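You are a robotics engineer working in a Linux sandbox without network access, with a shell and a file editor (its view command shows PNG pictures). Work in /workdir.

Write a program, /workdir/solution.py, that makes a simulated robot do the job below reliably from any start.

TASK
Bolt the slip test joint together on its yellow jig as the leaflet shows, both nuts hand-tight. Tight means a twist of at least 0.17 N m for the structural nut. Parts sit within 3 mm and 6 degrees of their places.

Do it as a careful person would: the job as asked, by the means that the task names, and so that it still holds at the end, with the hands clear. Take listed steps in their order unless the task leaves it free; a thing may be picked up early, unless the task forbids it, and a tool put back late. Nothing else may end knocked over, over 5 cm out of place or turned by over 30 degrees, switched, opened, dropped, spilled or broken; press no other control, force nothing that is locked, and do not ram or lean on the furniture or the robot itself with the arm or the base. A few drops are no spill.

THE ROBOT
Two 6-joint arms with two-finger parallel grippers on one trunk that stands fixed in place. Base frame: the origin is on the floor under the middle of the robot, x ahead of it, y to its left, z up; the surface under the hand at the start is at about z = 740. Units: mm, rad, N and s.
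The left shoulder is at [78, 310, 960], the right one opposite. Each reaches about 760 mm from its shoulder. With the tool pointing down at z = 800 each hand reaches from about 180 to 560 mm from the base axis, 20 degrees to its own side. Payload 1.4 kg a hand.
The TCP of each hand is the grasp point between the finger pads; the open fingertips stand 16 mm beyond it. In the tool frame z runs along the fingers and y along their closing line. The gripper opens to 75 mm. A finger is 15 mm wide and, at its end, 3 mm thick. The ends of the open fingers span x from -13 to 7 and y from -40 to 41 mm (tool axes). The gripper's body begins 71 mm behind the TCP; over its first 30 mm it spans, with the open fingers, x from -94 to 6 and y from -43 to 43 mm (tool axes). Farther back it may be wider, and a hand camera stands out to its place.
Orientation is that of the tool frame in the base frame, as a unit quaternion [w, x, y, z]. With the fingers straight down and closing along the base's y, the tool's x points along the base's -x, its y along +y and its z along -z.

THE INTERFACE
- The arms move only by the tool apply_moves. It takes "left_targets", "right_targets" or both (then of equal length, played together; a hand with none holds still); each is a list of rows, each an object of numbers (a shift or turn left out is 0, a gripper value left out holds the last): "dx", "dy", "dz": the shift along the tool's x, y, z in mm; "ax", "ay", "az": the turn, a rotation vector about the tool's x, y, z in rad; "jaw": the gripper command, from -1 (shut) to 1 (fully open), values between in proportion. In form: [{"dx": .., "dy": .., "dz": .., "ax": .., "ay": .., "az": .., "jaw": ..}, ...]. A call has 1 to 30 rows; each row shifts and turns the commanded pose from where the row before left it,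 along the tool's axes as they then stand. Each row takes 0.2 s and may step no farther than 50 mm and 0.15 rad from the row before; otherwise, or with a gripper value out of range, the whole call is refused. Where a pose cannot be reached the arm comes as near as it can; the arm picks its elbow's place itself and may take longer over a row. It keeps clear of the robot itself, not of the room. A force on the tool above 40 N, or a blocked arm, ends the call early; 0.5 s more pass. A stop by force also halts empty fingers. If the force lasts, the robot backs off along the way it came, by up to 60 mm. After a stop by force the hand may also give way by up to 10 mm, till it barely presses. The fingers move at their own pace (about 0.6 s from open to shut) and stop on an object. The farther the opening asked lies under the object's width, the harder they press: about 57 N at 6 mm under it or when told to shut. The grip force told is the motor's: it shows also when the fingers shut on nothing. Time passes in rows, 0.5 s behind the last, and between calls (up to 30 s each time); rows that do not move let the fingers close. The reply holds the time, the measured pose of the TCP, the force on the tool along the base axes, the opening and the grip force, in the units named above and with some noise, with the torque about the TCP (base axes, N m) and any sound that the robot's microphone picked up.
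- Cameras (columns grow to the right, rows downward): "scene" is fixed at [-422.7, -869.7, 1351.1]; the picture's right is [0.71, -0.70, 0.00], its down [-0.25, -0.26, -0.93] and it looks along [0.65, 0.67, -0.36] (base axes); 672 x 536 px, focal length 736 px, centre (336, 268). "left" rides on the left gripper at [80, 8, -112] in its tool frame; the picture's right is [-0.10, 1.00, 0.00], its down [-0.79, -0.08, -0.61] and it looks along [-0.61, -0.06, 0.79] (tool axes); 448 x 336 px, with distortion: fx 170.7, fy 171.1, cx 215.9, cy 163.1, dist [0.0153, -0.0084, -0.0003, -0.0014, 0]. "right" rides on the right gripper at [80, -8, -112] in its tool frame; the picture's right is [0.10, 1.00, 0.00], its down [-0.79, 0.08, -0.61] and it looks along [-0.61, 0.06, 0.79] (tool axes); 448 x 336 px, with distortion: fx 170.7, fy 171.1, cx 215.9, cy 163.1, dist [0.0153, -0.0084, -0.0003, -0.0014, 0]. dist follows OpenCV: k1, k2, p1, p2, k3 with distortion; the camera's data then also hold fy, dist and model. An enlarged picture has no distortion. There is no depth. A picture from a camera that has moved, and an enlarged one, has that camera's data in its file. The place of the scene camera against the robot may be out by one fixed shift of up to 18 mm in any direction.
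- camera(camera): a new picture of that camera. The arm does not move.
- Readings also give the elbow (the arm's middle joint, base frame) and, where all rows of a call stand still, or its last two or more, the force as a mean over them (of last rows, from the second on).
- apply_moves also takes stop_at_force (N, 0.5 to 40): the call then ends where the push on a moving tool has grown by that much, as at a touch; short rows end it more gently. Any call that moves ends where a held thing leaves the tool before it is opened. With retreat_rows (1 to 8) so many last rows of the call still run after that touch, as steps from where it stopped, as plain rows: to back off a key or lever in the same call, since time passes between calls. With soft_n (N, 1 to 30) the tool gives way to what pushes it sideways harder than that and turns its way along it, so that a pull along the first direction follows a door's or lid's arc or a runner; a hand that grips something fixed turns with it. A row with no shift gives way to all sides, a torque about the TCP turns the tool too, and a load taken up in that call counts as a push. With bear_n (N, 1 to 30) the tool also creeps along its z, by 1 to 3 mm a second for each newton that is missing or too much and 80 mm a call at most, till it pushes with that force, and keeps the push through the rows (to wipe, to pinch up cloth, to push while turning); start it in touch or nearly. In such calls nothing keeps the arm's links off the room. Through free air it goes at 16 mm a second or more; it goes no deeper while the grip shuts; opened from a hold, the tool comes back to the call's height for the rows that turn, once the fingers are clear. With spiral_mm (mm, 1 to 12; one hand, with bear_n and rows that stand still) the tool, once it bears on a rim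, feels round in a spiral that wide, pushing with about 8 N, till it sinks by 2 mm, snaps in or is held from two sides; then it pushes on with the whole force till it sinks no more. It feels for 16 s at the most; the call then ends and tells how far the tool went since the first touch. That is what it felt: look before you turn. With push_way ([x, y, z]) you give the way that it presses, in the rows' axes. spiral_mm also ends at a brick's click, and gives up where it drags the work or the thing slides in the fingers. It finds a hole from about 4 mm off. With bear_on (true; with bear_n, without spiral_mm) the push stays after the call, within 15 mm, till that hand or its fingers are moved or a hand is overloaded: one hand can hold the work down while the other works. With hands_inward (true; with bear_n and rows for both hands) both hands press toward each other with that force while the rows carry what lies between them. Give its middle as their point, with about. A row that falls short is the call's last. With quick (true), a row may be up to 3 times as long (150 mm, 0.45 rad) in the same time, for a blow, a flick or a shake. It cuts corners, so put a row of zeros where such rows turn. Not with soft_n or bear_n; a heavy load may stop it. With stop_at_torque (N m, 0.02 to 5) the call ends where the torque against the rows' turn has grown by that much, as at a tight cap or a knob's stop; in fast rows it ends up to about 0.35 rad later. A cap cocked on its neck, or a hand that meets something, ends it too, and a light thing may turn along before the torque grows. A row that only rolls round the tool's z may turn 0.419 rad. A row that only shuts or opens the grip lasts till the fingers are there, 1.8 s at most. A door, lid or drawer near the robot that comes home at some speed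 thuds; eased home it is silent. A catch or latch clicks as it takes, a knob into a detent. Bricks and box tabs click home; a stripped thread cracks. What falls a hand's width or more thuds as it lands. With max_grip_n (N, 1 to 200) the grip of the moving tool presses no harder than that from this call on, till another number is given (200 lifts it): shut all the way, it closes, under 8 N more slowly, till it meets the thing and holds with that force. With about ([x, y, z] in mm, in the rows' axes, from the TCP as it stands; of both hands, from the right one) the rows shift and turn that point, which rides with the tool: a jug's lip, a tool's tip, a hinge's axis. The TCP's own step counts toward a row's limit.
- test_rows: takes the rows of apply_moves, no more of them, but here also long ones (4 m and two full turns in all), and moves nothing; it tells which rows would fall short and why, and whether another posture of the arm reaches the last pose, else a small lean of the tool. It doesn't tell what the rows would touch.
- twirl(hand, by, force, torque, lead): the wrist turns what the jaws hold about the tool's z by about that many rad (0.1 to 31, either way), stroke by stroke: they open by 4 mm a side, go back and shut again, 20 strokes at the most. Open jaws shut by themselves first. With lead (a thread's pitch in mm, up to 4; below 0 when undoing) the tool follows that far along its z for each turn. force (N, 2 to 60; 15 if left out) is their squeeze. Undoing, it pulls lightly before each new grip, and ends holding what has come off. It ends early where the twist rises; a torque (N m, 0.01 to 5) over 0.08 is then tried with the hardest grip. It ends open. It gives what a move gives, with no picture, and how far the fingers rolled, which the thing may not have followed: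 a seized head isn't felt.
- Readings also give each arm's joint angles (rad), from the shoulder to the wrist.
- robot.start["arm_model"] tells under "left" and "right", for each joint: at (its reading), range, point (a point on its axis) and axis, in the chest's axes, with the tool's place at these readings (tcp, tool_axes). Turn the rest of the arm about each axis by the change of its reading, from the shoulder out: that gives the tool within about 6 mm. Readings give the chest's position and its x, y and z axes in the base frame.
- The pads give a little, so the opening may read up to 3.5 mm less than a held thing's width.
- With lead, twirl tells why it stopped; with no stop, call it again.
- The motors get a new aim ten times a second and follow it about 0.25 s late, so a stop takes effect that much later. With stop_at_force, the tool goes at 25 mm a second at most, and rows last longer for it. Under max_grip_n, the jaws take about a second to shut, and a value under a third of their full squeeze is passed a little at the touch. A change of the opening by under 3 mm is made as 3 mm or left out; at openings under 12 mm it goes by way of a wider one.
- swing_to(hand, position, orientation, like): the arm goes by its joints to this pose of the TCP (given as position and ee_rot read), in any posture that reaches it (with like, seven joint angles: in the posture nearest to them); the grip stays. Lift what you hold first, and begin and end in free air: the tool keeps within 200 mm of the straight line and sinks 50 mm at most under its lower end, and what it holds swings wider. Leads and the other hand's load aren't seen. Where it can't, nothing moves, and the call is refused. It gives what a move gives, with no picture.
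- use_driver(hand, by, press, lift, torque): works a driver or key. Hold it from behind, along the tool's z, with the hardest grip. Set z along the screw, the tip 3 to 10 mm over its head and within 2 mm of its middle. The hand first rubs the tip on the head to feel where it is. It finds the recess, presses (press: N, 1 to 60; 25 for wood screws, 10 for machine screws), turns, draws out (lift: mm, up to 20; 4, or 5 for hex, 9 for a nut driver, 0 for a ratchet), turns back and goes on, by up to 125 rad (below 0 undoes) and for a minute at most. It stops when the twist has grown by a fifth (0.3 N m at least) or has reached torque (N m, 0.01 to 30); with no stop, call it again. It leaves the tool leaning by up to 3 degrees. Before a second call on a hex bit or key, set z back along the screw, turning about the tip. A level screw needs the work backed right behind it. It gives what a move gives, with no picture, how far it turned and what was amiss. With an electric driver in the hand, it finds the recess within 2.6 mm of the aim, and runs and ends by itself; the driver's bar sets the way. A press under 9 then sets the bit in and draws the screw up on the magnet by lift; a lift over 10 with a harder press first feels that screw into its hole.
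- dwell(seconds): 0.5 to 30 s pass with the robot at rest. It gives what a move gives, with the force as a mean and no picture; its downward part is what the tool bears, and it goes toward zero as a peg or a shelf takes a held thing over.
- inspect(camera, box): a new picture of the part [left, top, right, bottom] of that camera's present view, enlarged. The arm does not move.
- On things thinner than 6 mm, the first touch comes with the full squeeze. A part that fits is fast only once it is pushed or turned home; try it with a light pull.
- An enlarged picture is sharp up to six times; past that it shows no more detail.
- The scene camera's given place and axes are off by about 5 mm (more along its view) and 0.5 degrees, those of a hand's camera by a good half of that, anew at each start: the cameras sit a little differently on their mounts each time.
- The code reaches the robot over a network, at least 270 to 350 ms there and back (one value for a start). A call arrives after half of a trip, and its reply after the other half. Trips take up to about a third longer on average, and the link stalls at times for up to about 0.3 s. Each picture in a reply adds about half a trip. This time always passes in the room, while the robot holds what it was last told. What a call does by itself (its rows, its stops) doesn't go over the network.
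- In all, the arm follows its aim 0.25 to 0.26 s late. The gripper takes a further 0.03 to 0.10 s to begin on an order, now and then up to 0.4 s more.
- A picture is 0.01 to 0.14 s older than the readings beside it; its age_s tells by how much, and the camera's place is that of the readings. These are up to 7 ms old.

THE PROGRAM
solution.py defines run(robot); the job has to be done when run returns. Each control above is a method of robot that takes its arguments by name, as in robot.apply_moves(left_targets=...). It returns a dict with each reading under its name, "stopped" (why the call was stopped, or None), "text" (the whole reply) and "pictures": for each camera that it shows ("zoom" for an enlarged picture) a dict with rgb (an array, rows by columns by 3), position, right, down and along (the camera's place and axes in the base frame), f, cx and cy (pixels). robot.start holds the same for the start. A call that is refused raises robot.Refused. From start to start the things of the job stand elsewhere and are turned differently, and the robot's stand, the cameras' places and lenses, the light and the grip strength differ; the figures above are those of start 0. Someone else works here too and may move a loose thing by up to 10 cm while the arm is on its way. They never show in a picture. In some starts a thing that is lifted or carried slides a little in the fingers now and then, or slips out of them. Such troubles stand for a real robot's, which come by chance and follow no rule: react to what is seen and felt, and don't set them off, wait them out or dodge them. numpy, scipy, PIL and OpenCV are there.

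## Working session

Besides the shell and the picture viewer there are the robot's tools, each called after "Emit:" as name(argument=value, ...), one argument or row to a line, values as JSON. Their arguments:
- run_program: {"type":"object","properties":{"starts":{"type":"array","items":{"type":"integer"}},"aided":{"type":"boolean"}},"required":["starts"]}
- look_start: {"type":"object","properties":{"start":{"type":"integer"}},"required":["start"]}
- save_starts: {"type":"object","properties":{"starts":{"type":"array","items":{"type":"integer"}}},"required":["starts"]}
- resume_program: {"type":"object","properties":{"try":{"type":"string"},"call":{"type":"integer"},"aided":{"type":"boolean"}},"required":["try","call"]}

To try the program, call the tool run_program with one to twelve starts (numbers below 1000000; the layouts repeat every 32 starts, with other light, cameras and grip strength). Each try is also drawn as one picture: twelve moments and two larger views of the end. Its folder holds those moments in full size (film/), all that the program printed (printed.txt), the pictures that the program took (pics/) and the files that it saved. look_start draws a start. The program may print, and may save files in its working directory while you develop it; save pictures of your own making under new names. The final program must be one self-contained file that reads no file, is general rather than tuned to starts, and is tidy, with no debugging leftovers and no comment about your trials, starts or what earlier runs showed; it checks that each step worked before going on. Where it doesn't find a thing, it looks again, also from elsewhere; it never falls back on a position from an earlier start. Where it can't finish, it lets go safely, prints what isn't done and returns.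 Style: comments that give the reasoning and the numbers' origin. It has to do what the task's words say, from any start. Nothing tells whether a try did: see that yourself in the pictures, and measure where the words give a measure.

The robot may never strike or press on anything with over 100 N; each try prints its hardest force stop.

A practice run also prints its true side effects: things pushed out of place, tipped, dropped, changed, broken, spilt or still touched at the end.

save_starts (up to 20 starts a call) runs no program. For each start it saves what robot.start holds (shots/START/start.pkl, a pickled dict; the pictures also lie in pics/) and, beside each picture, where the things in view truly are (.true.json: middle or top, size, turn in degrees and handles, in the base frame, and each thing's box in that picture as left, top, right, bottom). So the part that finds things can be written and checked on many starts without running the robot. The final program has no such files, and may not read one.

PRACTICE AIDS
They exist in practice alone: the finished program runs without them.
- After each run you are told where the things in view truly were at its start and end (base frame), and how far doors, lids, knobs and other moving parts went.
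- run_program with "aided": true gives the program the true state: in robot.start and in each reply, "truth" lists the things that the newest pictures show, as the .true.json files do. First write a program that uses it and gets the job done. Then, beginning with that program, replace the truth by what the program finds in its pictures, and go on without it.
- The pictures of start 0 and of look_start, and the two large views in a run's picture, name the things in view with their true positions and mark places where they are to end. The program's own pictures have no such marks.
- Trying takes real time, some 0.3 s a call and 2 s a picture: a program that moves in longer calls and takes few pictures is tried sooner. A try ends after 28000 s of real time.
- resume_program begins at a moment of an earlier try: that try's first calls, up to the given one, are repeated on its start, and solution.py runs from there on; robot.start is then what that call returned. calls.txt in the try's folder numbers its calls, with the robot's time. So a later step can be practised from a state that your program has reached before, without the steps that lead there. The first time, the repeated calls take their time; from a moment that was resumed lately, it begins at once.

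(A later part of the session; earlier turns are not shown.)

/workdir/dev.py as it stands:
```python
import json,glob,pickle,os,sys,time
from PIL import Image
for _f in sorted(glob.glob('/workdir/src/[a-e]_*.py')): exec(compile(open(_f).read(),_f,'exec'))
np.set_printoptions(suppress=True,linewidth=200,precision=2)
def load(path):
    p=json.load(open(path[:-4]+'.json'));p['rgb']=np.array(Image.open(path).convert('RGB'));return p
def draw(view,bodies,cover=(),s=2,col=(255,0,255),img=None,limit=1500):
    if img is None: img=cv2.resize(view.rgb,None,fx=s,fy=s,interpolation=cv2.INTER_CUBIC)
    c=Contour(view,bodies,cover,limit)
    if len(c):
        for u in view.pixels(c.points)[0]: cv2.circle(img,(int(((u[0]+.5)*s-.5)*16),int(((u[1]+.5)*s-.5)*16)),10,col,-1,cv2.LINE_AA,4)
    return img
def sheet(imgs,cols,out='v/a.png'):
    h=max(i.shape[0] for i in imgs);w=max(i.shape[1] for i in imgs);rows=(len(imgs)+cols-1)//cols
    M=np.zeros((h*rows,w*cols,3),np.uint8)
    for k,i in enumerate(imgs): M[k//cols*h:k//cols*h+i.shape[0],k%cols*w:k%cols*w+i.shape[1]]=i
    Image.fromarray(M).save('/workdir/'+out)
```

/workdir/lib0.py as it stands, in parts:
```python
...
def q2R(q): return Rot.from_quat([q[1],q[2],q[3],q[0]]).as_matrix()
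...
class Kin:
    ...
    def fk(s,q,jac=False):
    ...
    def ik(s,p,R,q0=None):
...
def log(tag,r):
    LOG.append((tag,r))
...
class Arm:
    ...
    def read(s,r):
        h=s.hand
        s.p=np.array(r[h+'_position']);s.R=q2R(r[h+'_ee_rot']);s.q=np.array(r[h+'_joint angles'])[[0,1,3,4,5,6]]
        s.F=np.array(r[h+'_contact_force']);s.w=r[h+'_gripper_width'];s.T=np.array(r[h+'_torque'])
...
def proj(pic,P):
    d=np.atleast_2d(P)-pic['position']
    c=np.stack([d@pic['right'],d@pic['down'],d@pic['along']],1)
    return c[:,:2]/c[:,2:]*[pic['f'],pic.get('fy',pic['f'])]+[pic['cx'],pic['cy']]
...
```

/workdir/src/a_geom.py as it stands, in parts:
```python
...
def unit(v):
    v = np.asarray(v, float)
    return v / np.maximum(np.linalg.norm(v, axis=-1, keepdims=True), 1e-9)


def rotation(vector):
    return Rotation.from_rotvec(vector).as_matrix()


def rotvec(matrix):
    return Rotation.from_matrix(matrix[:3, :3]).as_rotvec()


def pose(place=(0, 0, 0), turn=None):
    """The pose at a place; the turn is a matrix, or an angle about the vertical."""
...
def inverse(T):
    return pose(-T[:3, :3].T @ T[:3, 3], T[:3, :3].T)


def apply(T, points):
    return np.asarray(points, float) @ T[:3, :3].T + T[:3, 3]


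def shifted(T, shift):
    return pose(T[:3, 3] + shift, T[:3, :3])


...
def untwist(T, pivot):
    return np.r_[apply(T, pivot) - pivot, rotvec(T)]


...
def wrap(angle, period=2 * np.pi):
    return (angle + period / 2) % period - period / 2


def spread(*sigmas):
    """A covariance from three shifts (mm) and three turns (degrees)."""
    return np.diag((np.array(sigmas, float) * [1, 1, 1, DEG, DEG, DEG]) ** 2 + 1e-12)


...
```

View /workdir/v/a.png

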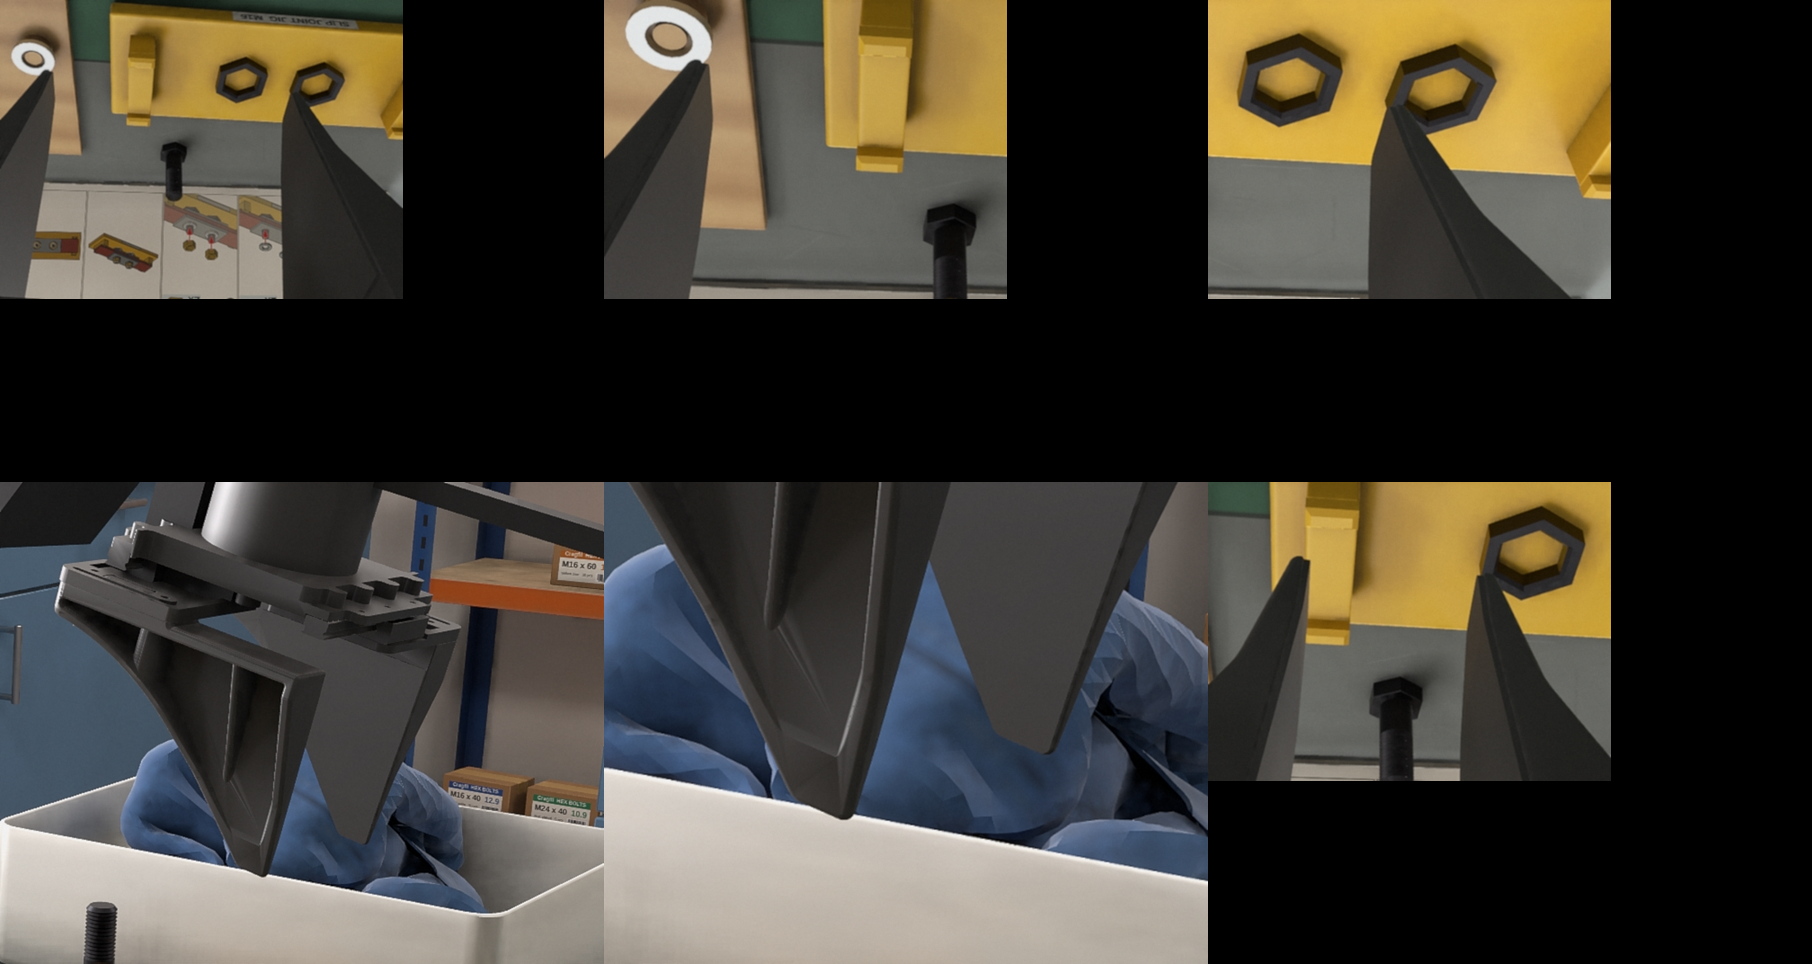

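```bash
cd /workdir; ls runs/*/*.pkl; python - <<'E'
from dev import *
import lib0
np.set_printoptions(precision=3)
for s in (0,1,4):
    st=pickle.load(open(f'shots/{s}/start.pkl','rb'))
    m=st['arm_model']['left']
    if s<2:
        for k in m: print(k,np.array(m[k]).tolist())
    print(st['chest position'],st['chest axes'],{k:np.round(v,3) for k,v in st['pictures']['scene'].items() if k in('position','along','down','f')})
print([k for k in st])
E
```

```text
runs/004_start1/log.pkl
runs/005_start0/log.pkl
runs/005_start23/log.pkl
runs/006_start1/log.pkl
at [-0.50649, 0.08884, 0.0, 1.58336, 1.46573, 1.57795, -0.50108]
range [[-2.58309, 3.01942], [-1.53589, 2.05949], [0.0, 0.0], [0.03491, 3.05433], [-1.53589, 1.53589], [0.03491, 3.10669], [-2.05949, 2.05949]]
point [[60.0, 300.0, -40.9], [77.5, 309.7, 0.0], [77.5, 309.7, 0.0], [98.0, 321.0, 263.0], [316.4, 442.2, 297.9], [351.2, 461.5, 224.0], [316.6, 442.7, 188.6]]
axis [[0.0, 0.0, -1.0], [-0.4851, 0.8745, 0.0], [0.0, 0.0, 0.0], [-0.4851, 0.8745, 0.0], [-0.4851, 0.8745, 0.0], [0.8745, 0.4851, 0.0038], [0.0001, -0.0081, 1.0]]
slides [False, False, False, False, False, False, False]
tcp [272.6, 443.5, 57.6]
tool_axes [[-1.0, -0.0054, 0.0001], [-0.0054, 1.0, 0.0081], [-0.0001, 0.0081, -1.0]]
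[-0.0, 0.0, 960.0] [[1.0, 0.0, 0.0], [0.0, 1.0, 0.0], [0.0, 0.0, 1.0]] {'position': array([-422.7, -869.7, 1351.1]), 'down': array([-0.253, -0.258, -0.932]), 'along': array([ 0.653,  0.666, -0.361]), 'f': np.float64(736.3)}
at [0.31084, 0.27489, 0.0, 1.57865, 1.28578, 1.5701, 0.30543]
range [[-2.58309, 3.01942], [-1.53589, 2.05949], [0.0, 0.0], [0.03491, 3.05433], [-1.53589, 1.53589], [0.03491, 3.10669], [-2.05949, 2.05949]]
point [[60.0, 300.0, -40.9], [79.0, 293.9, 0.0], [79.0, 293.9, 0.0], [147.3, 271.9, 254.1], [387.2, 194.9, 243.3], [425.0, 182.7, 169.4], [387.4, 194.8, 134.0]]
axis [[0.0, 0.0, -1.0], [0.3059, 0.9521, 0.0], [0.0, 0.0, 0.0], [0.3059, 0.9521, 0.0], [0.3059, 0.9521, 0.0], [0.9521, -0.3059, 0.0021], [-0.0018, 0.0013, 1.0]]
slides [False, False, False, False, False, False, False]
tcp [343.7, 194.8, 2.9]
tool_axes [[-1.0, 0.0054, -0.0018], [0.0054, 1.0, -0.0013], [0.0018, -0.0013, -1.0]]
[-0.1, 0.1, 960.0] [[1.0, 0.0, 0.0], [0.0, 1.0, 0.0], [0.0, 0.0, 1.0]] {'position': array([ 127.5,  773.9, 1101.5]), 'down': array([-0.138,  0.242, -0.96 ]), 'along': array([ 0.476, -0.834, -0.278]), 'f': np.float64(688.2)}
[0.1, -0.0, 959.7] [[1.0, 0.0, 0.0], [0.0, 1.0, 0.0], [0.0, 0.0, 1.0]] {'position': array([  -4.2,  726.3, 1140.9]), 'down': array([-0.197,  0.225, -0.954]), 'along': array([ 0.629, -0.718, -0.299]), 'f': np.float64(736.3)}
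['stopped', 'text', 'time_s', 'left_position', 'left_ee_rot', 'left_contact_force', 'left_torque', 'left_gripper_width', 'left_gripper_force', 'left_joint angles', 'left_elbow', 'right_position', 'right_ee_rot', 'right_contact_force', 'right_torque', 'right_gripper_width', 'right_gripper_force', 'right_joint angles', 'right_elbow', 'chest position', 'chest axes', 'pictures', 'arm_model']
```

```bash
cd /workdir; cat > t4.py <<'E'
from dev import *
import lib0
np.set_printoptions(precision=2)
for run,s in (('004_start1',1),('006_start1',1)):
    st=pickle.load(open(f'shots/{s}/start.pkl','rb'))
    L=pickle.load(open(f'runs/{run}/log.pkl','rb'))
    K={h:lib0.Kin(st,h) for h in('left','right')};last={}
    for tag,r in L:
        if tag!='move':continue
        h=r['hand']
        if h=='left':continue
        q=np.array(r[h+'_joint angles'])[[0,1,3,4,5,6]]
        p,R=K[h].fk(q);pr=np.array(r[h+'_position']);Rr=lib0.q2R(r[h+'_ee_rot'])
        qr,_=K[h].ik(pr,Rr,q);qc,e=K[h].ik(r['cp'],r['cR'],q)
        print('%5.1f'%r['time_s'],q.round(1),'fk',(p-pr).round(1),'move',((qr-last.get(h,qr))/DEG).round(0).astype(int),'lag',((qc-qr)/DEG).round(2))
        last[h]=qr
print(r['text'])
E
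python t4.py
```

```text
  1.3 [-0.5  0.1  1.7  1.3  1.6 -0.5] fk [0.3 0.1 0.1] move [0 0 0 0 0 0] lag [ 0.02 -0.01  0.01 -0.    0.    0.02]
  2.8 [-0.5  0.1  1.7  1.3  1.6 -0.5] fk [0.3 0.1 0.1] move [0 0 0 0 0 0] lag [ 0.02 -0.01  0.01 -0.    0.    0.02]
  4.2 [-0.5  0.1  1.8  1.3  1.6 -0.5] fk [-0.2  0.1  0.3] move [ 0  0  4 -4  0  0] lag [ 0.07  0.02  0.18 -0.2   0.    0.07]
  5.7 [-0.5  0.1  1.8  1.3  1.6 -0.5] fk [0.1 0.4 0.4] move [0 0 0 0 0 0] lag [ 0.06  0.05  0.13 -0.18  0.    0.06]
  7.1 [-0.5  0.1  1.8  1.3  1.6 -0.5] fk [0.1 0.4 0.5] move [0 0 0 0 0 0] lag [ 0.06  0.05  0.11 -0.15  0.    0.06]
  8.6 [-0.5  0.1  1.7  1.3  1.6 -0.5] fk [0.3 0.3 0.5] move [ 0  0 -4  4  0  0] lag [ 0.15 -0.    0.16  0.11  0.01  0.16]
 10.1 [-0.5  0.1  1.7  1.3  1.6 -0.5] fk [0.2 0.3 0.4] move [0 0 0 0 0 0] lag [ 0.15 -0.02  0.2   0.08  0.01  0.15]
 13.9 [ 0.5  0.8  0.8  1.5  1.6 -0. ] fk [-0.2  0.1  0.4] move [ 57  40 -52  12  -1  27] lag [-0.08  1.08 -2.02  0.    0.02  0.07]
 15.4 [ 0.5  0.8  0.8  1.5  1.6 -0. ] fk [-0.3  0.1  0.4] move [0 0 0 0 0 0] lag [-0.07  1.04 -1.96  0.    0.02  0.08]
 18.5 [0.6 0.9 1.  0.6 1.6 0. ] fk [-0.6  0.1 -0.2] move [  4   9  12 -55   0   0] lag [ 0.16  0.93 -1.26  0.47  0.2  -0.08]
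 19.9 [0.6 0.9 1.  0.6 1.6 0. ] fk [0.1 0.  0.3] move [0 0 0 0 0 0] lag [ 0.12  0.79 -1.27  0.51  0.24 -0.01]
 22.2 [0.6 1.  1.  0.6 1.6 0. ] fk [-0.1  0.6  0.8] move [ 0  1 -1  0  0  0] lag [ 0.07  0.73 -1.12  0.68  0.27 -0.03]
 23.4 [0.6 1.  1.  0.6 1.6 0. ] fk [ 0.6 -0.4  0.6] move [ 0  1 -1  1  0  0] lag [ 0.07  0.55 -0.71  0.57  0.21 -0.13]
 24.7 [0.6 1.  1.  0.6 1.6 0. ] fk [ 0.5 -0.5  0.5] move [0 0 0 0 0 0] lag [-0.05  0.85 -1.36  0.93  0.14 -0.23]
 26.0 [0.6 1.  1.  0.6 1.6 0. ] fk [-0.2 -0.4 -1.2] move [0 0 0 0 0 0] lag [ 0.02  0.4  -0.71  0.5   0.27 -0.09]
 27.2 [0.6 1.  1.  0.6 1.6 0. ] fk [-0.   0.2  0.2] move [0 0 1 0 0 0] lag [ 0.05  0.11 -0.59  0.15  0.29 -0.13]
 28.4 [0.6 1.  1.  0.6 1.6 0. ] fk [0.1 0.2 0.6] move [0 0 1 0 0 0] lag [-0.04 -0.02 -0.48  0.15  0.2   0.07]
 29.6 [0.6 1.  1.  0.6 1.6 0. ] fk [ 0.2 -0.1  0.3] move [ 0  0 -1  0  0  0] lag [-0.01  0.18 -0.59  0.33  0.28  0.11]
 30.9 [0.6 1.  1.  0.6 1.6 0. ] fk [ 0.  -0.3 -0. ] move [ 0  0 -1  0  0  0] lag [-0.04  0.4  -0.64  0.51  0.2   0.25]
 32.2 [0.6 1.  1.  0.6 1.6 0. ] fk [ 0.  -0.   0.3] move [ 0  0 -1  0  0  0] lag [-0.    0.49 -0.64  0.42  0.23  0.29]
 33.4 [0.6 1.  1.  0.6 1.6 0. ] fk [ 0.2 -0.2  0.3] move [0 0 0 0 0 0] lag [-0.09  0.27 -0.27  0.38  0.11  0.12]
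 34.7 [0.6 1.  1.  0.6 1.6 0. ] fk [-0.2  0.3 -0.1] move [0 0 1 0 0 0] lag [-0.07  0.09 -0.56  0.2   0.05  0.08]
 35.9 [0.6 1.  1.  0.6 1.6 0. ] fk [0.1 0.5 0.4] move [0 0 0 0 0 0] lag [-0.03 -0.12 -0.11 -0.19 -0.07 -0.09]
 37.1 [0.6 1.  1.  0.6 1.6 0. ] fk [ 0.1 -0.   0.2] move [0 0 0 0 0 0] lag [ 0.02  0.01 -0.63  0.37  0.04 -0.05]
 38.4 [0.6 1.  1.  0.6 1.6 0. ] fk [-0.2  0.3 -0. ] move [ 0  0 -1  0  0  0] lag [-0.02 -0.11 -0.35  0.42 -0.05 -0.06]
 39.7 [0.6 1.  1.  0.6 1.6 0. ] fk [0.1 0.2 0.3] move [ 0  0 -1  0  0  0] lag [-0.04 -0.23 -0.13  0.32 -0.06 -0.08]
 41.0 [0.6 1.  1.  0.6 1.6 0. ] fk [0.2 0.2 0.6] move [0 0 0 0 0 0] lag [-0.05 -0.12  0.07  0.02 -0.06 -0.09]
 42.2 [0.6 1.  1.  0.6 1.6 0. ] fk [ 0.2 -0.5  0.4] move [0 0 0 0 0 0] lag [-0.1   0.    0.01 -0.16 -0.06 -0.14]
 43.5 [0.6 1.  1.  0.6 1.6 0. ] fk [ 0.  -0.1 -0.4] move [0 0 0 0 0 0] lag [-0.06  0.03  0.1  -0.27 -0.04 -0.11]
  5.5 [0.4 0.5 1.3 1.4 1.6 0.4] fk [-0.1  0.6 -0.1] move [0 0 0 0 0 0] lag [-0.03  0.02  0.17 -0.26  0.15  0.31]
  8.4 [0.6 1.1 0.6 1.1 1.6 0. ] fk [-0.3 -0.4 -0.9] move [ 13  34 -38 -15   0 -22] lag [ 0.11  0.27 -0.08 -0.45 -0.01 -0.21]
 10.3 [0.6 1.  0.8 0.7 1.6 0. ] fk [0.  0.4 0.7] move [  0  -1   9 -23   0   0] lag [ 0.05 -0.13  0.41 -0.4   0.06 -0.49]
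 12.7 [0.6 0.8 1.4 0.1 1.6 0. ] fk [-0.2  0.3  0.1] move [  0 -13  33 -34   0   0] lag [ 0.03 -0.29  0.38 -0.38 -0.03 -0.32]
 15.5 [ 0.5  1.   1.   0.5  0.9 -0.7] fk [-0.1 -0.2 -0.1] move [ -7  11 -23  25 -37 -40] lag [ 0.02  0.59 -0.94  1.   -0.36 -0.64]
 18.2 [ 0.6  0.8  1.4  0.1  1.6 -0. ] fk [-0.7  0.5 -0.3] move [  7 -11  23 -26  37  39] lag [ 0.1  -0.23 -0.2  -0.    0.49  0.66]
 21.0 [0.7 1.  1.  0.5 2.2 0.7] fk [ 0.4 -0.   0.1] move [  8  11 -24  26  38  40] lag [ 0.09  0.46 -0.75  0.88  0.04  0.39]
 23.8 [0.6 0.8 1.4 0.1 1.6 0. ] fk [-0.3 -0.4 -0.9] move [ -7 -11  23 -26 -37 -39] lag [-0.06 -0.25  0.12 -0.34 -0.51 -0.23]
 25.7 [0.6 1.  0.8 0.7 1.6 0. ] fk [-0.1 -0.  -0.5] move [  0  13 -32  34   0   0] lag [-0.06  0.23 -0.18  0.22 -0.23 -0.08]
 29.1 [ 0.5  1.1  0.6  1.1  1.1 -1. ] fk [-0.4  0.3 -0.1] move [ -5   5 -11  22 -30 -55] lag [ 0.06  0.27 -0.15  0.03 -0.31 -0.14]
 32.5 [ 0.5  1.3  0.3  1.2  1.2 -0.2] fk [ 0.3 -0.1 -0.2] move [  0  10 -20  10   6  44] lag [ -3.81  -5.83  15.97   8.     3.56 105.37]
 36.8 [ 0.3  0.7  1.4  0.4  0.8 -1.4] fk [-0.1  0.1 -0.5] move [-14 -33  63 -47 -21 -70] lag [ 18.25  -3.76 -14.11  44.44  51.16 114.11]
 41.6 [ 0.3  0.7  1.4  0.4  0.8 -1.4] fk [0.1 0.2 0.6] move [0 0 0 0 0 0] lag [ 18.12  -3.62 -14.26  44.72  51.08 113.99]
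 44.1 [ 0.3  0.7  1.4  0.4  0.8 -1.4] fk [-0.3  0.2  0.2] move [0 0 0 0 0 0] lag [ 18.15  -3.64 -14.37  44.95  51.2  114.05]
 46.3 [ 0.2  1.2  0.3  1.1  0.8 -1.5] fk [ 0.1 -0.1  0.8] move [ -4  28 -64  38   0  -5] lag [-42.67 -64.62  79.82  18.94  44.7   54.68]
107.4 [ 0.9  0.4  2.7 -0.9  1.2 -0.9] fk [ 0.2 -0.1 -0.1] move [  38  -45  141 -112   26   32] lag [ -13.96   27.11 -114.26  138.22   18.55   88.92]
2.03 times; it has an f, cx and cy of its own
```

```bash
cd /workdir; cat > src/d_kin.py <<'E'

# ---------------------------------------------------------------------------
# Kinematics in closed form. All functions here also take stacks of poses.
# ---------------------------------------------------------------------------

# Link sizes, from the points and axes of robot.start["arm_model"].
SHOULDER, UPPER_ARM, FOREARM, WRIST = 20.0, 264.0, 252.2, 73.9
STRAIGHT_ELBOW = 0.240
TCP_FROM_WRIST = np.array([44.0, 0.0, 166.4])
DOWN = np.diag([-1.0, 1.0, -1.0])
JOINTS = [0, 1, 3, 4, 5, 6]  # the readings list a seventh joint, which this arm lacks


def about(axis, angle):
    angle = np.asarray(angle, float)
    return rotation(angle.reshape(-1, 1) * np.eye(3)[axis]).reshape(angle.shape + (3, 3))


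def poses(places, turns):
    T = np.zeros(np.broadcast_shapes(np.shape(places)[:-1], turns.shape[:-2]) + (4, 4))
    T[..., :3, :3], T[..., :3, 3], T[..., 3, 3] = turns, places, 1
    return T


def hand_turn(heading, tilt):
    """Fingers that close level and point toward a heading, tilted up from straight down.

    With a positive tilt the camera is below the hand, with a negative one above it.
    """
    return about(2, heading) @ about(1, -np.asarray(tilt, float)) @ DOWN


class Chain:
    def __init__(self, start, side):
        model = start["arm_model"][side]
        self.base = np.array(start["chest position"]) + [*model["point"][0][:2], model["point"][1][2]]
        self.limits = np.array(model["range"], float)[JOINTS]
        self.limits[2, 0] = STRAIGHT_ELBOW

    def forward(self, q):
        """The tool's pose, and for each joint a point on its axis and that axis."""
        q = np.moveaxis(np.asarray(q, float), -1, 0)
        plane = about(2, -q[0])
        out, side, up = (plane[..., k] for k in range(3))
        pitch = q[1] + q[2] + q[3]
        points = [self.base + 0 * out, self.base + SHOULDER * out]
        for length, angle in ((UPPER_ARM, q[1]), (FOREARM, q[1] + q[2] - STRAIGHT_ELBOW), (WRIST, pitch)):
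            points.append(points[-1] + length * (np.sin(angle)[..., None] * out + np.cos(angle)[..., None] * up))
        wrist = plane @ about(1, pitch - np.pi)
        R = wrist @ about(0, q[4] - np.pi / 2) @ about(2, q[5]) @ DOWN
        axes = [-up, side, side, side, wrist[..., 0], -R[..., 2]]
        return poses(points[-1] + R @ TCP_FROM_WRIST, R), np.stack(points + points[-1:], -2), np.stack(axes, -2)

    def joints(self, T):
        """The joint angles of a tool pose, and their least margin (rad) to a stop or a straight elbow."""
        R = T[..., :3, :3]
        x, y, z = np.moveaxis(T[..., :3, 3] - R @ TCP_FROM_WRIST - self.base, -1, 0)
        heading = np.arctan2(y, x)
        M = about(2, -heading) @ R @ DOWN
        pitch = np.arctan2(M[..., 0, 2], M[..., 2, 2]) + np.pi
        out, up = np.hypot(x, y) - SHOULDER - WRIST * np.sin(pitch), z - WRIST * np.cos(pitch)
        cosine = (out ** 2 + up ** 2 - UPPER_ARM ** 2 - FOREARM ** 2) / (2 * UPPER_ARM * FOREARM)
        bend = np.arccos(np.clip(cosine, -1, 1))
        lift = np.arctan2(out, up) - np.arctan2(FOREARM * np.sin(bend), UPPER_ARM + FOREARM * np.cos(bend))
        q = np.stack([-heading, lift, bend + STRAIGHT_ELBOW, wrap(pitch - lift - bend - STRAIGHT_ELBOW),
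                      np.pi / 2 - np.arcsin(np.clip(M[..., 1, 2], -1, 1)),
                      np.arctan2(M[..., 1, 0], M[..., 1, 1])], -1)
        margin = np.minimum(q - self.limits[:, 0], self.limits[:, 1] - q).min(-1)
        return q, margin - np.maximum(cosine - 1, 0)

    def jacobian(self, q):
        T, points, axes = self.forward(q)
        return np.c_[np.cross(axes, T[:3, 3] - points), axes].T

    def weight_torques(self, q, load=0.0):
        """N m on each joint from the links, taken as point masses of a light arm, and a load (kg)."""
        T, points, axes = self.forward(q)
        masses = [(1, 1.0, (points[1] + points[2]) / 2), (2, 1.0, (points[2] + points[3]) / 2),
                  (3, 0.45, points[4]), (5, 0.8, apply(T, [-30, 0, -100])), (5, load, T[:3, 3])]
        return np.array([sum(np.cross(place - points[j], -UP * mass * 9.81e-3) @ axes[j]
                             for last, mass, place in masses if j <= last) for j in range(6)])
E
cat > t5.py <<'E'
from dev import *
import lib0
D=pickle.load(open('err.pkl','rb'))
for s in (4,13,1):
    st=pickle.load(open(f'shots/{s}/start.pkl','rb'))
    for hand in('right','left'):
        C=Chain(st,hand)
        q=np.array(st[hand+'_joint angles'])[JOINTS];T=C.forward(q)[0]
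        if s==4: print('fk',T[:3,3]-st[hand+'_position'],rotvec(T[:3,:3].T@lib0.q2R(st[hand+'_ee_rot']))/DEG,C.joints(T)[0]-q,C.weight_torques(q))
        ds=[d for d in D if d['s']==s and d['hand']==hand and d['quality']>.5]
        if len(ds)<6: continue
        for name,sag in (('none',0),('sag',1)):
            A=[];b=[];W=[]
            for d in ds:
                q=C.joints(d['tool'])[0];J=C.jacobian(q);R=d['tool'][:3,:3];tau=C.weight_torques(q)
                M=np.zeros((6,6));M[:3,:3]=R;M[3:,3:]=R
                arm=-R@[80,0,-112];M[:3,3:]=np.cross(R.T,arm).T
                A.append(np.c_[J,(J*tau)[:,1:],M,np.eye(6)[:,:2],np.r_[np.cross(UP,d['tool'][:3,3]-[550,0,0]),UP]]);b.append(d['E'])
                W.append(np.linalg.inv(d['cov']+spread(.5,.5,.5,.1,.1,.1)))
            sd=np.r_[[2*DEG]*6,np.array([.3,.3,1,1,1])*DEG*sag+1e-9,[2.]*3,[.3*DEG]*3,1,1,.5*DEG]
            H=np.diag(1/sd**2)+sum(a.T@w@a for a,w in zip(A,W));x=np.linalg.solve(H,sum(a.T@w@y for a,w,y in zip(A,W,b)))
            res=np.array([y-a@x for a,y in zip(A,b)])/[1,1,1,DEG,DEG,DEG]
            print(s,hand,name,len(ds),'rms',res.std(0),'off',x[:6]/DEG,'sag',x[6:11]/DEG,'mount',x[11:14],x[14:17]/DEG)
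E
python t5.py
```

```text
fk [ -0.13 302.22  -0.36] [ 0.95 -0.1   0.86] [ 0. -0.  0.  0.  0.  0.] [ 0.    4.83  4.19 -0.09 -0.06  0.  ]
4 right none 16 rms [0.87 1.04 1.56 0.27 0.24 0.15] off [-0.18 -0.24  0.38 -1.78  1.2   0.06] sag [ 0.  0.  0. -0. -0.] mount [-1.42  1.29  0.43] [ 0.09 -0.09 -0.06]
4 right sag 16 rms [1.   1.29 1.18 0.25 0.33 0.13] off [-0.21 -2.45  2.81 -2.04  1.13  0.06] sag [ 0.16 -0.38  0.51  0.54 -0.01] mount [-0.68  1.29  2.28] [ 0.08 -0.11 -0.06]
fk [0.41 0.18 0.04] [0.02 0.09 0.06] [ 0. -0.  0.  0.  0.  0.] [ 0.    6.23  4.24 -0.09  0.06 -0.  ]
4 left none 17 rms [0.79 1.31 1.44 0.16 0.24 0.21] off [-0.42  0.1   0.2  -1.4  -1.66 -0.66] sag [ 0.  0.  0. -0. -0.] mount [ 0.41  1.98 -1.  ] [-0.25 -0.23 -0.08]
4 left sag 17 rms [0.86 1.35 1.29 0.18 0.31 0.21] off [-0.41 -1.9   2.13 -1.66 -1.61 -0.59] sag [ 0.13 -0.27  0.59  0.13 -0.04] mount [0.92 1.99 1.64] [-0.25 -0.2  -0.08]
13 right none 16 rms [1.36 1.34 1.9  0.21 0.24 0.19] off [-0.33  1.07 -0.76  1.   -1.28  1.79] sag [ 0.  0.  0. -0.  0.] mount [-6.41  0.16  5.73] [ 0.09 -0.17 -0.05]
13 right sag 16 rms [1.14 1.14 1.53 0.27 0.26 0.2 ] off [-0.37 -0.3   0.52  0.95 -1.42  1.79] sag [ 0.11 -0.28  0.65 -0.27  0.02] mount [-5.83 -0.02  7.53] [ 0.02 -0.19 -0.04]
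13 left none 16 rms [0.96 1.16 1.39 0.2  0.24 0.26] off [ 0.28  0.36 -0.2  -1.16 -0.14 -2.14] sag [ 0.  0.  0. -0. -0.] mount [ 3.07  0.52 -4.1 ] [-0.05 -0.09  0.02]
13 left sag 16 rms [1.04 1.11 1.15 0.2  0.37 0.26] off [ 0.33 -1.47  1.45 -1.3   0.04 -2.09] sag [ 0.13 -0.29  0.71 -0.08 -0.03] mount [ 3.71  0.82 -1.55] [ 0.07 -0.11  0.01]
1 right none 12 rms [1.32 1.61 3.71 0.44 0.66 0.09] off [-1.19  1.73 -2.18 -1.03 -1.93  0.08] sag [ 0. -0.  0. -0. -0.] mount [ 1.33 -3.66 -6.99] [-0.29 -0.01  0.18]
1 right sag 12 rms [1.65 0.73 3.26 0.47 0.53 0.09] off [-1.15 -3.21  9.08 -2.16 -1.77 -0.01] sag [ 0.35 -2.04  1.77 -0.27 -0.13] mount [ 4.37 -2.88 -4.44] [ 0.04 -0.13  0.14]
1 left none 16 rms [0.77 0.96 1.23 0.23 0.32 0.12] off [-0.01 -0.59  1.18 -1.43 -0.24 -0.35] sag [ 0.  0.  0.  0. -0.] mount [-1.3   0.84  0.73] [-0.05  0.11 -0.03]
1 left sag 16 rms [0.78 0.9  1.07 0.2  0.34 0.12] off [-0.01 -1.8   2.5  -1.44 -0.2  -0.34] sag [ 0.1  -0.27  0.45  0.53 -0.01] mount [-0.73  0.98  2.26] [ 0.01  0.06 -0.04]
```

```bash
cd /workdir; python - <<'E'
from dev import *
import lib0
np.set_printoptions(precision=3)
for s in (4,0,13):
    st=pickle.load(open(f'shots/{s}/start.pkl','rb'))
    m=st['arm_model']['right']
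    print(m['at'],m['point'],m['axis'],m['tcp'],st['right_position'],st['right_joint angles'],sep='\n')
E
```

```text
[-0.53721, 0.08831, 0.0, 1.57149, 1.47602, 1.5776, -0.53041]
[[60.0, -300.0, -40.9], [77.2, -310.2, 0.0], [77.2, -310.2, 0.0], [97.2, -322.1, 263.0], [311.4, -449.7, 301.0], [345.7, -470.2, 227.2], [311.8, -450.3, 191.7]]
[[0.0, 0.0, 1.0], [0.5118, 0.8591, 0.0], [0.0, 0.0, 0.0], [0.5118, 0.8591, 0.0], [0.5118, 0.8591, 0.0], [-0.8591, 0.5118, -0.0058], [0.0016, -0.0088, -1.0]]
[268.0, -451.1, 60.6]
[268.0, -450.9, 1020.6]
[-0.538, 0.089, 0.0, 1.571, 1.477, 1.578, -0.531]
[-0.66148, 0.08657, 0.0, 1.80345, 1.24756, 1.58092, -0.65415]
[[60.0, -300.0, -40.9], [75.8, -312.3, 0.0], [75.8, -312.3, 0.0], [93.8, -326.3, 263.0], [292.2, -480.8, 243.1], [323.6, -505.2, 169.2], [292.3, -481.3, 133.8]]
[[0.0, 0.0, 1.0], [0.6143, 0.7891, 0.0], [0.0, 0.0, 0.0], [0.6143, 0.7891, 0.0], [0.6143, 0.7891, 0.0], [-0.789, 0.6143, -0.004], [-0.0031, -0.0105, -0.9999]]
[247.9, -482.4, 2.9]
[247.7, -482.2, 962.9]
[-0.661, 0.087, 0.0, 1.803, 1.248, 1.581, -0.654]
[-0.56706, 0.08727, 0.0, 1.81008, 1.24198, 1.5804, -0.56235]
[[60.0, -300.0, -40.9], [76.9, -310.7, 0.0], [76.9, -310.7, 0.0], [96.3, -323.1, 263.0], [308.2, -458.1, 241.2], [341.7, -479.4, 167.3], [308.3, -458.5, 131.9]]
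[[0.0, 0.0, 1.0], [0.5372, 0.8435, 0.0], [0.0, 0.0, 0.0], [0.5372, 0.8435, 0.0], [0.5372, 0.8435, 0.0], [-0.8435, 0.5372, -0.0023], [-0.0032, -0.0093, -1.0]]
[263.8, -459.5, 1.1]
[263.8, -459.6, 961.1]
[-0.567, 0.087, 0.0, 1.81, 1.243, 1.58, -0.562]
```

```bash
cd /workdir; python - <<'E'
import re
s=open('src/d_kin.py').read()
s=s.replace('''JOINTS = [0, 1, 3, 4, 5, 6]  # the readings list a seventh joint, which this arm lacks
''','')
s=s.replace('''        self.limits = np.array(model["range"], float)[JOINTS]
        self.limits[2, 0] = STRAIGHT_ELBOW
''','''        # The model lists a third joint that this arm lacks. The right arm counts some joints
        # the other way round, but their ranges are symmetric where it matters.
        self.limits = np.delete(np.array(model["range"], float), 2, 0)
        self.limits[2, 0] = STRAIGHT_ELBOW
''')
open('src/d_kin.py','w').write(s)
E
cat > solution.py <<'E'
import sys; sys.path.insert(0,'/workdir')
from dev import *
import lib0
LOG=[]
class A:
    def __init__(s,robot,side):
        s.robot=robot;s.side=side;s.C=Chain(robot.start,side);s.take(robot.start);s.aim=s.read.copy()
    def take(s,r):
        s.read=pose(r[s.side+'_position'],lib0.q2R(r[s.side+'_ee_rot']));s.r=r
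    def send(s,Ts,tag='',jaw=None,**kw):
        rows=[]
        for T in Ts:
            d=inverse(s.aim)@T;rows.append(dict(zip('dx dy dz ax ay az'.split(),map(float,np.r_[d[:3,3],rotvec(d)]))));s.aim=T
        if jaw is not None: rows[0]['jaw']=jaw
        r=s.robot.apply_moves(**{s.side+'_targets':rows},**kw);s.take(r)
        LOG.append((tag,s.side,r['time_s'],s.C.joints(s.aim)[0],s.C.joints(s.read)[0],r['text'],s.aim,s.read))
    def goq(s,q,tag='',hold=0,**kw):
        q0=s.C.joints(s.aim)[0]
        T=s.C.forward(np.linspace(q0,q,41))[0]
        n=int(max(1,np.ceil(np.linalg.norm(np.diff(T[:,:3,3],axis=0),axis=1).max()*40/35),np.ceil(max(np.linalg.norm(rotvec(inverse(a)@b)) for a,b in zip(T,T[1:]))*40/.12)))
        Ts=list(s.C.forward(np.linspace(q0,q,n+1)[1:])[0]);Ts+=Ts[-1:]*hold
        for i in range(0,len(Ts),30): s.send(Ts[i:i+30],tag,**kw)
    def go(s,T,tag='',**kw):
        q,m=s.C.joints(T)
        if m<.05: print('unreach',tag,m);return False
        s.goq(q,tag,**kw);return True
def run(robot):
  try:
    R=A(robot,'right');L=A(robot,'left')
    sc=robot.start['pictures']['scene']
    if np.linalg.norm(np.array(sc['position'])-[-4,726,1141])<30:
        eye=np.array(sc['position']);P=np.array([330,420,1000.]);d=unit(P-eye)
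        zt=unit(-UP+d*d[2]);
        for name,Rm in (('side',np.c_[np.cross(-d,zt),-d,zt]),('front',np.c_[-d,np.cross(zt,-d),zt]),('side2',np.c_[np.cross(d,zt),d,zt])):
            if not L.go(pose(P,Rm),name,hold=2): continue
            for c,h in (([0,0,-10],56),([-20,0,-100],220)):
                u=lib0.proj(sc,apply(L.read,c))[0];hh=h*536/672
                u=np.clip(u,[h,hh],[672-h,536-hh])
                robot.inspect(camera='scene',box=[u[0]-h,u[1]-hh,u[0]+h,u[1]+hh])
        L.go(pose([270,450,1000],DOWN))
    for T in (pose([550,0,880],hand_turn(.55,40*DEG)),pose([500,-250,850],hand_turn(.6,25*DEG))):
        R.go(T,'go');q=R.C.joints(T)[0];sg=np.array([1,-1,1,-1,1,1])
        for st in [2,0]+[.15]*3+[-.15]*9+[-2,'d']+[.15]*8:
            if st=='d':
                r=robot.dwell(seconds=4);R.take(r);LOG.append(('dwell','right',r['time_s'],q,R.C.joints(R.read)[0],r['text'],R.aim,R.read));continue
            q=q+sg*st*DEG;R.goq(q,'step%g'%st)
        rng=np.random.default_rng(1)
        for k in range(4):
            G=shifted(T,rng.normal(size=3)*[10,10,10]);qg=R.C.joints(G)[0]
            R.goq(qg,'far')
            for i in range(4):
                R.goq(R.C.joints(R.aim)[0]+qg-R.C.joints(R.read)[0],'fix');LOG.append(('err',untwist(R.read@inverse(G),G[:3,3])))
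  finally:
    pickle.dump(LOG,open('log.pkl','wb'))
E
python -c "import solution"
```

```text
(no output)
```

Emit:
run_program(
  starts=[4,13,7],
  aided=true,
)

```text
start 4: the program ran to its end; ended at 114 s after 91 calls; force stops 0; side effects: none; picture: runs/007_start4/film.png
truly, at the start (base frame, mm): cover plate middle [431.0, 284.0, 761.0], turned -89.0 degrees; cover plate middle [511.0, 285.0, 761.0], turned -89.0 degrees; pull plate middle [591.0, 287.0, 763.0], turned 91.0 degrees; pull plate middle [671.0, 289.0, 763.0], turned -89.0 degrees; structural bolt middle [664.0, -72.0, 768.0], turned 146.0 degrees; hardened washer middle [470.0, -185.0, 760.0], turned -90.0 degrees; hardened washer middle [540.0, -185.0, 760.0], turned -90.0 degrees; structural bolt middle [644.0, -331.0, 776.0], turned 167.0 degrees; hardened washer middle [470.0, -255.0, 760.0], turned -90.0 degrees; hardened washer middle [540.0, -255.0, 760.0], turned -90.0 degrees; structural nut middle [490.0, -325.0, 754.0], turned -90.0 degrees; structural nut middle [550.0, -323.0, 754.0], turned 91.0 degrees; slip joint jig middle [550.0, 0.0, 762.0], turned -90.0 degrees; plate board middle [551.0, 286.0, 749.0], turned -89.0 degrees; blue t-shirt middle [611.0, -484.0, 790.0], its own corners (two of the hem, then the upper outer ends) [[653.0, -388.0, 746.0], [635.0, -418.0, 745.0], [571.0, -387.0, 774.0], [585.0, -389.0, 748.0]], the middle of its top edge [590.0, -540.0, 825.0], 12% lying open; laundry tub middle [605.0, -488.0, 780.0], turned -90.0 degrees
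truly, at the end (base frame, mm): cover plate middle [431.0, 284.0, 761.0], turned -89.0 degrees; cover plate middle [511.0, 285.0, 761.0], turned -89.0 degrees; pull plate middle [591.0, 287.0, 763.0], turned 91.0 degrees; pull plate middle [671.0, 289.0, 763.0], turned -89.0 degrees; structural bolt middle [664.0, -72.0, 768.0], turned 146.0 degrees; hardened washer middle [470.0, -185.0, 760.0], turned -90.0 degrees; hardened washer middle [540.0, -185.0, 760.0], turned -90.0 degrees; structural bolt middle [644.0, -331.0, 776.0], turned 167.0 degrees; hardened washer middle [470.0, -255.0, 760.0], turned -90.0 degrees; hardened washer middle [540.0, -255.0, 760.0], turned -90.0 degrees; structural nut middle [490.0, -325.0, 754.0], turned -90.0 degrees; structural nut middle [550.0, -323.0, 754.0], turned 91.0 degrees; bolt board middle [560.0, -255.0, 750.0], turned -90.0 degrees; blue t-shirt middle [611.0, -484.0, 790.0], its own corners (two of the hem, then the upper outer ends) [[653.0, -388.0, 746.0], [635.0, -418.0, 745.0], [571.0, -387.0, 774.0], [585.0, -389.0, 748.0]], the middle of its top edge [590.0, -540.0, 825.0], 12% lying open; slip joint jig middle [550.0, 0.0, 762.0], turned -90.0 degrees; laundry tub middle [605.0, -488.0, 780.0], turned -90.0 degrees
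unreach side -0.04518545367868776
unreach front -0.01630852209771594
unreach side2 -0.4244914568997644

start 13: the program ran to its end; ended at 113 s after 90 calls; force stops 0; side effects: none; picture: runs/007_start13/film.png
truly, at the start (base frame, mm): cover plate middle [426.0, 242.0, 761.0], turned -90.0 degrees; cover plate middle [506.0, 243.0, 761.0], turned -90.0 degrees; pull plate middle [586.0, 244.0, 763.0], turned 90.0 degrees; pull plate middle [666.0, 244.0, 763.0], turned -90.0 degrees; structural bolt middle [376.0, -303.0, 768.0], turned 156.0 degrees; hardened washer middle [480.0, -182.0, 760.0], turned -92.0 degrees; hardened washer middle [550.0, -184.0, 760.0], turned -92.0 degrees; structural bolt middle [629.0, -309.0, 776.0], turned 91.0 degrees; hardened washer middle [478.0, -252.0, 760.0], turned -92.0 degrees; hardened washer middle [548.0, -254.0, 760.0], turned -92.0 degrees; structural nut middle [514.0, -311.0, 754.0], turned -20.0 degrees; structural nut middle [562.0, -319.0, 754.0], turned 18.0 degrees; plate board middle [546.0, 243.0, 749.0], turned -90.0 degrees; slip joint jig middle [550.0, 0.0, 762.0], turned -90.0 degrees; blue t-shirt middle [611.0, -484.0, 790.0], its own corners (two of the hem, then the upper outer ends) [[653.0, -388.0, 746.0], [635.0, -418.0, 745.0], [571.0, -387.0, 774.0], [585.0, -389.0, 748.0]], the middle of its top edge [590.0, -540.0, 825.0], 12% lying open; laundry tub middle [605.0, -488.0, 780.0], turned -90.0 degrees
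truly, at the end (base frame, mm): cover plate middle [426.0, 242.0, 761.0], turned -90.0 degrees; cover plate middle [506.0, 243.0, 761.0], turned -90.0 degrees; pull plate middle [586.0, 244.0, 763.0], turned 90.0 degrees; pull plate middle [666.0, 244.0, 763.0], turned -90.0 degrees; structural bolt middle [376.0, -303.0, 768.0], turned 156.0 degrees; hardened washer middle [480.0, -182.0, 760.0], turned -92.0 degrees; hardened washer middle [550.0, -184.0, 760.0], turned -92.0 degrees; structural bolt middle [629.0, -309.0, 776.0], turned 91.0 degrees; hardened washer middle [478.0, -252.0, 760.0], turned -92.0 degrees; hardened washer middle [548.0, -254.0, 760.0], turned -92.0 degrees; structural nut middle [514.0, -311.0, 754.0], turned -20.0 degrees; structural nut middle [562.0, -319.0, 754.0], turned 18.0 degrees; bolt board middle [568.0, -255.0, 750.0], turned -92.0 degrees; blue t-shirt middle [611.0, -484.0, 790.0], its own corners (two of the hem, then the upper outer ends) [[653.0, -388.0, 746.0], [635.0, -418.0, 745.0], [571.0, -387.0, 774.0], [585.0, -389.0, 748.0]], the middle of its top edge [590.0, -540.0, 825.0], 12% lying open; slip joint jig middle [550.0, 0.0, 762.0], turned -90.0 degrees; laundry tub middle [605.0, -488.0, 780.0], turned -90.0 degrees

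start 7: the program ran to its end; ended at 109 s after 90 calls; force stops 0; side effects: none; picture: runs/007_start7/film.png
truly, at the start (base frame, mm): cover plate middle [428.0, 291.0, 761.0], turned -94.0 degrees; cover plate middle [507.0, 285.0, 761.0], turned -94.0 degrees; pull plate middle [587.0, 279.0, 763.0], turned 86.0 degrees; pull plate middle [667.0, 272.0, 763.0], turned -94.0 degrees; structural bolt middle [634.0, 150.0, 768.0], turned 120.0 degrees; hardened washer middle [470.0, -185.0, 760.0], turned -90.0 degrees; hardened washer middle [540.0, -185.0, 760.0], turned -90.0 degrees; structural bolt middle [389.0, -301.0, 768.0], turned 31.0 degrees; hardened washer middle [470.0, -255.0, 760.0], turned -90.0 degrees; hardened washer middle [540.0, -255.0, 760.0], turned -90.0 degrees; structural nut middle [490.0, -325.0, 754.0], turned -90.0 degrees; structural nut middle [580.0, -325.0, 754.0], turned -90.0 degrees; yellow duster middle [503.0, 535.0, 756.0], its own corners [[500.0, 508.0, 740.0], [565.0, 472.0, 757.0], [562.0, 596.0, 711.0], [425.0, 555.0, 741.0]], 24% lying open; plate board middle [547.0, 282.0, 749.0], turned -94.0 degrees; blue t-shirt middle [611.0, -484.0, 790.0], its own corners (two of the hem, then the upper outer ends) [[653.0, -388.0, 746.0], [635.0, -418.0, 745.0], [571.0, -387.0, 774.0], [585.0, -389.0, 748.0]], the middle of its top edge [590.0, -540.0, 825.0], 12% lying open; laundry tub middle [605.0, -488.0, 780.0], turned -90.0 degrees
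truly, at the end (base frame, mm): cover plate middle [428.0, 291.0, 761.0], turned -94.0 degrees; cover plate middle [507.0, 285.0, 761.0], turned -94.0 degrees; pull plate middle [587.0, 279.0, 763.0], turned 86.0 degrees; pull plate middle [667.0, 272.0, 763.0], turned -94.0 degrees; structural bolt middle [634.0, 150.0, 768.0], turned 120.0 degrees; hardened washer middle [470.0, -185.0, 760.0], turned -90.0 degrees; hardened washer middle [540.0, -185.0, 760.0], turned -90.0 degrees; structural bolt middle [389.0, -301.0, 768.0], turned 31.0 degrees; hardened washer middle [470.0, -255.0, 760.0], turned -90.0 degrees; hardened washer middle [540.0, -255.0, 760.0], turned -90.0 degrees; structural nut middle [490.0, -325.0, 754.0], turned -90.0 degrees; structural nut middle [580.0, -325.0, 754.0], turned -90.0 degrees; bolt board middle [560.0, -255.0, 750.0], turned -90.0 degrees; blue t-shirt middle [611.0, -484.0, 790.0], its own corners (two of the hem, then the upper outer ends) [[653.0, -388.0, 746.0], [635.0, -418.0, 745.0], [571.0, -387.0, 774.0], [585.0, -389.0, 748.0]], the middle of its top edge [590.0, -540.0, 825.0], 12% lying open; slip joint jig middle [550.0, 0.0, 762.0], turned -90.0 degrees; laundry tub middle [605.0, -488.0, 780.0], turned -90.0 degrees
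```

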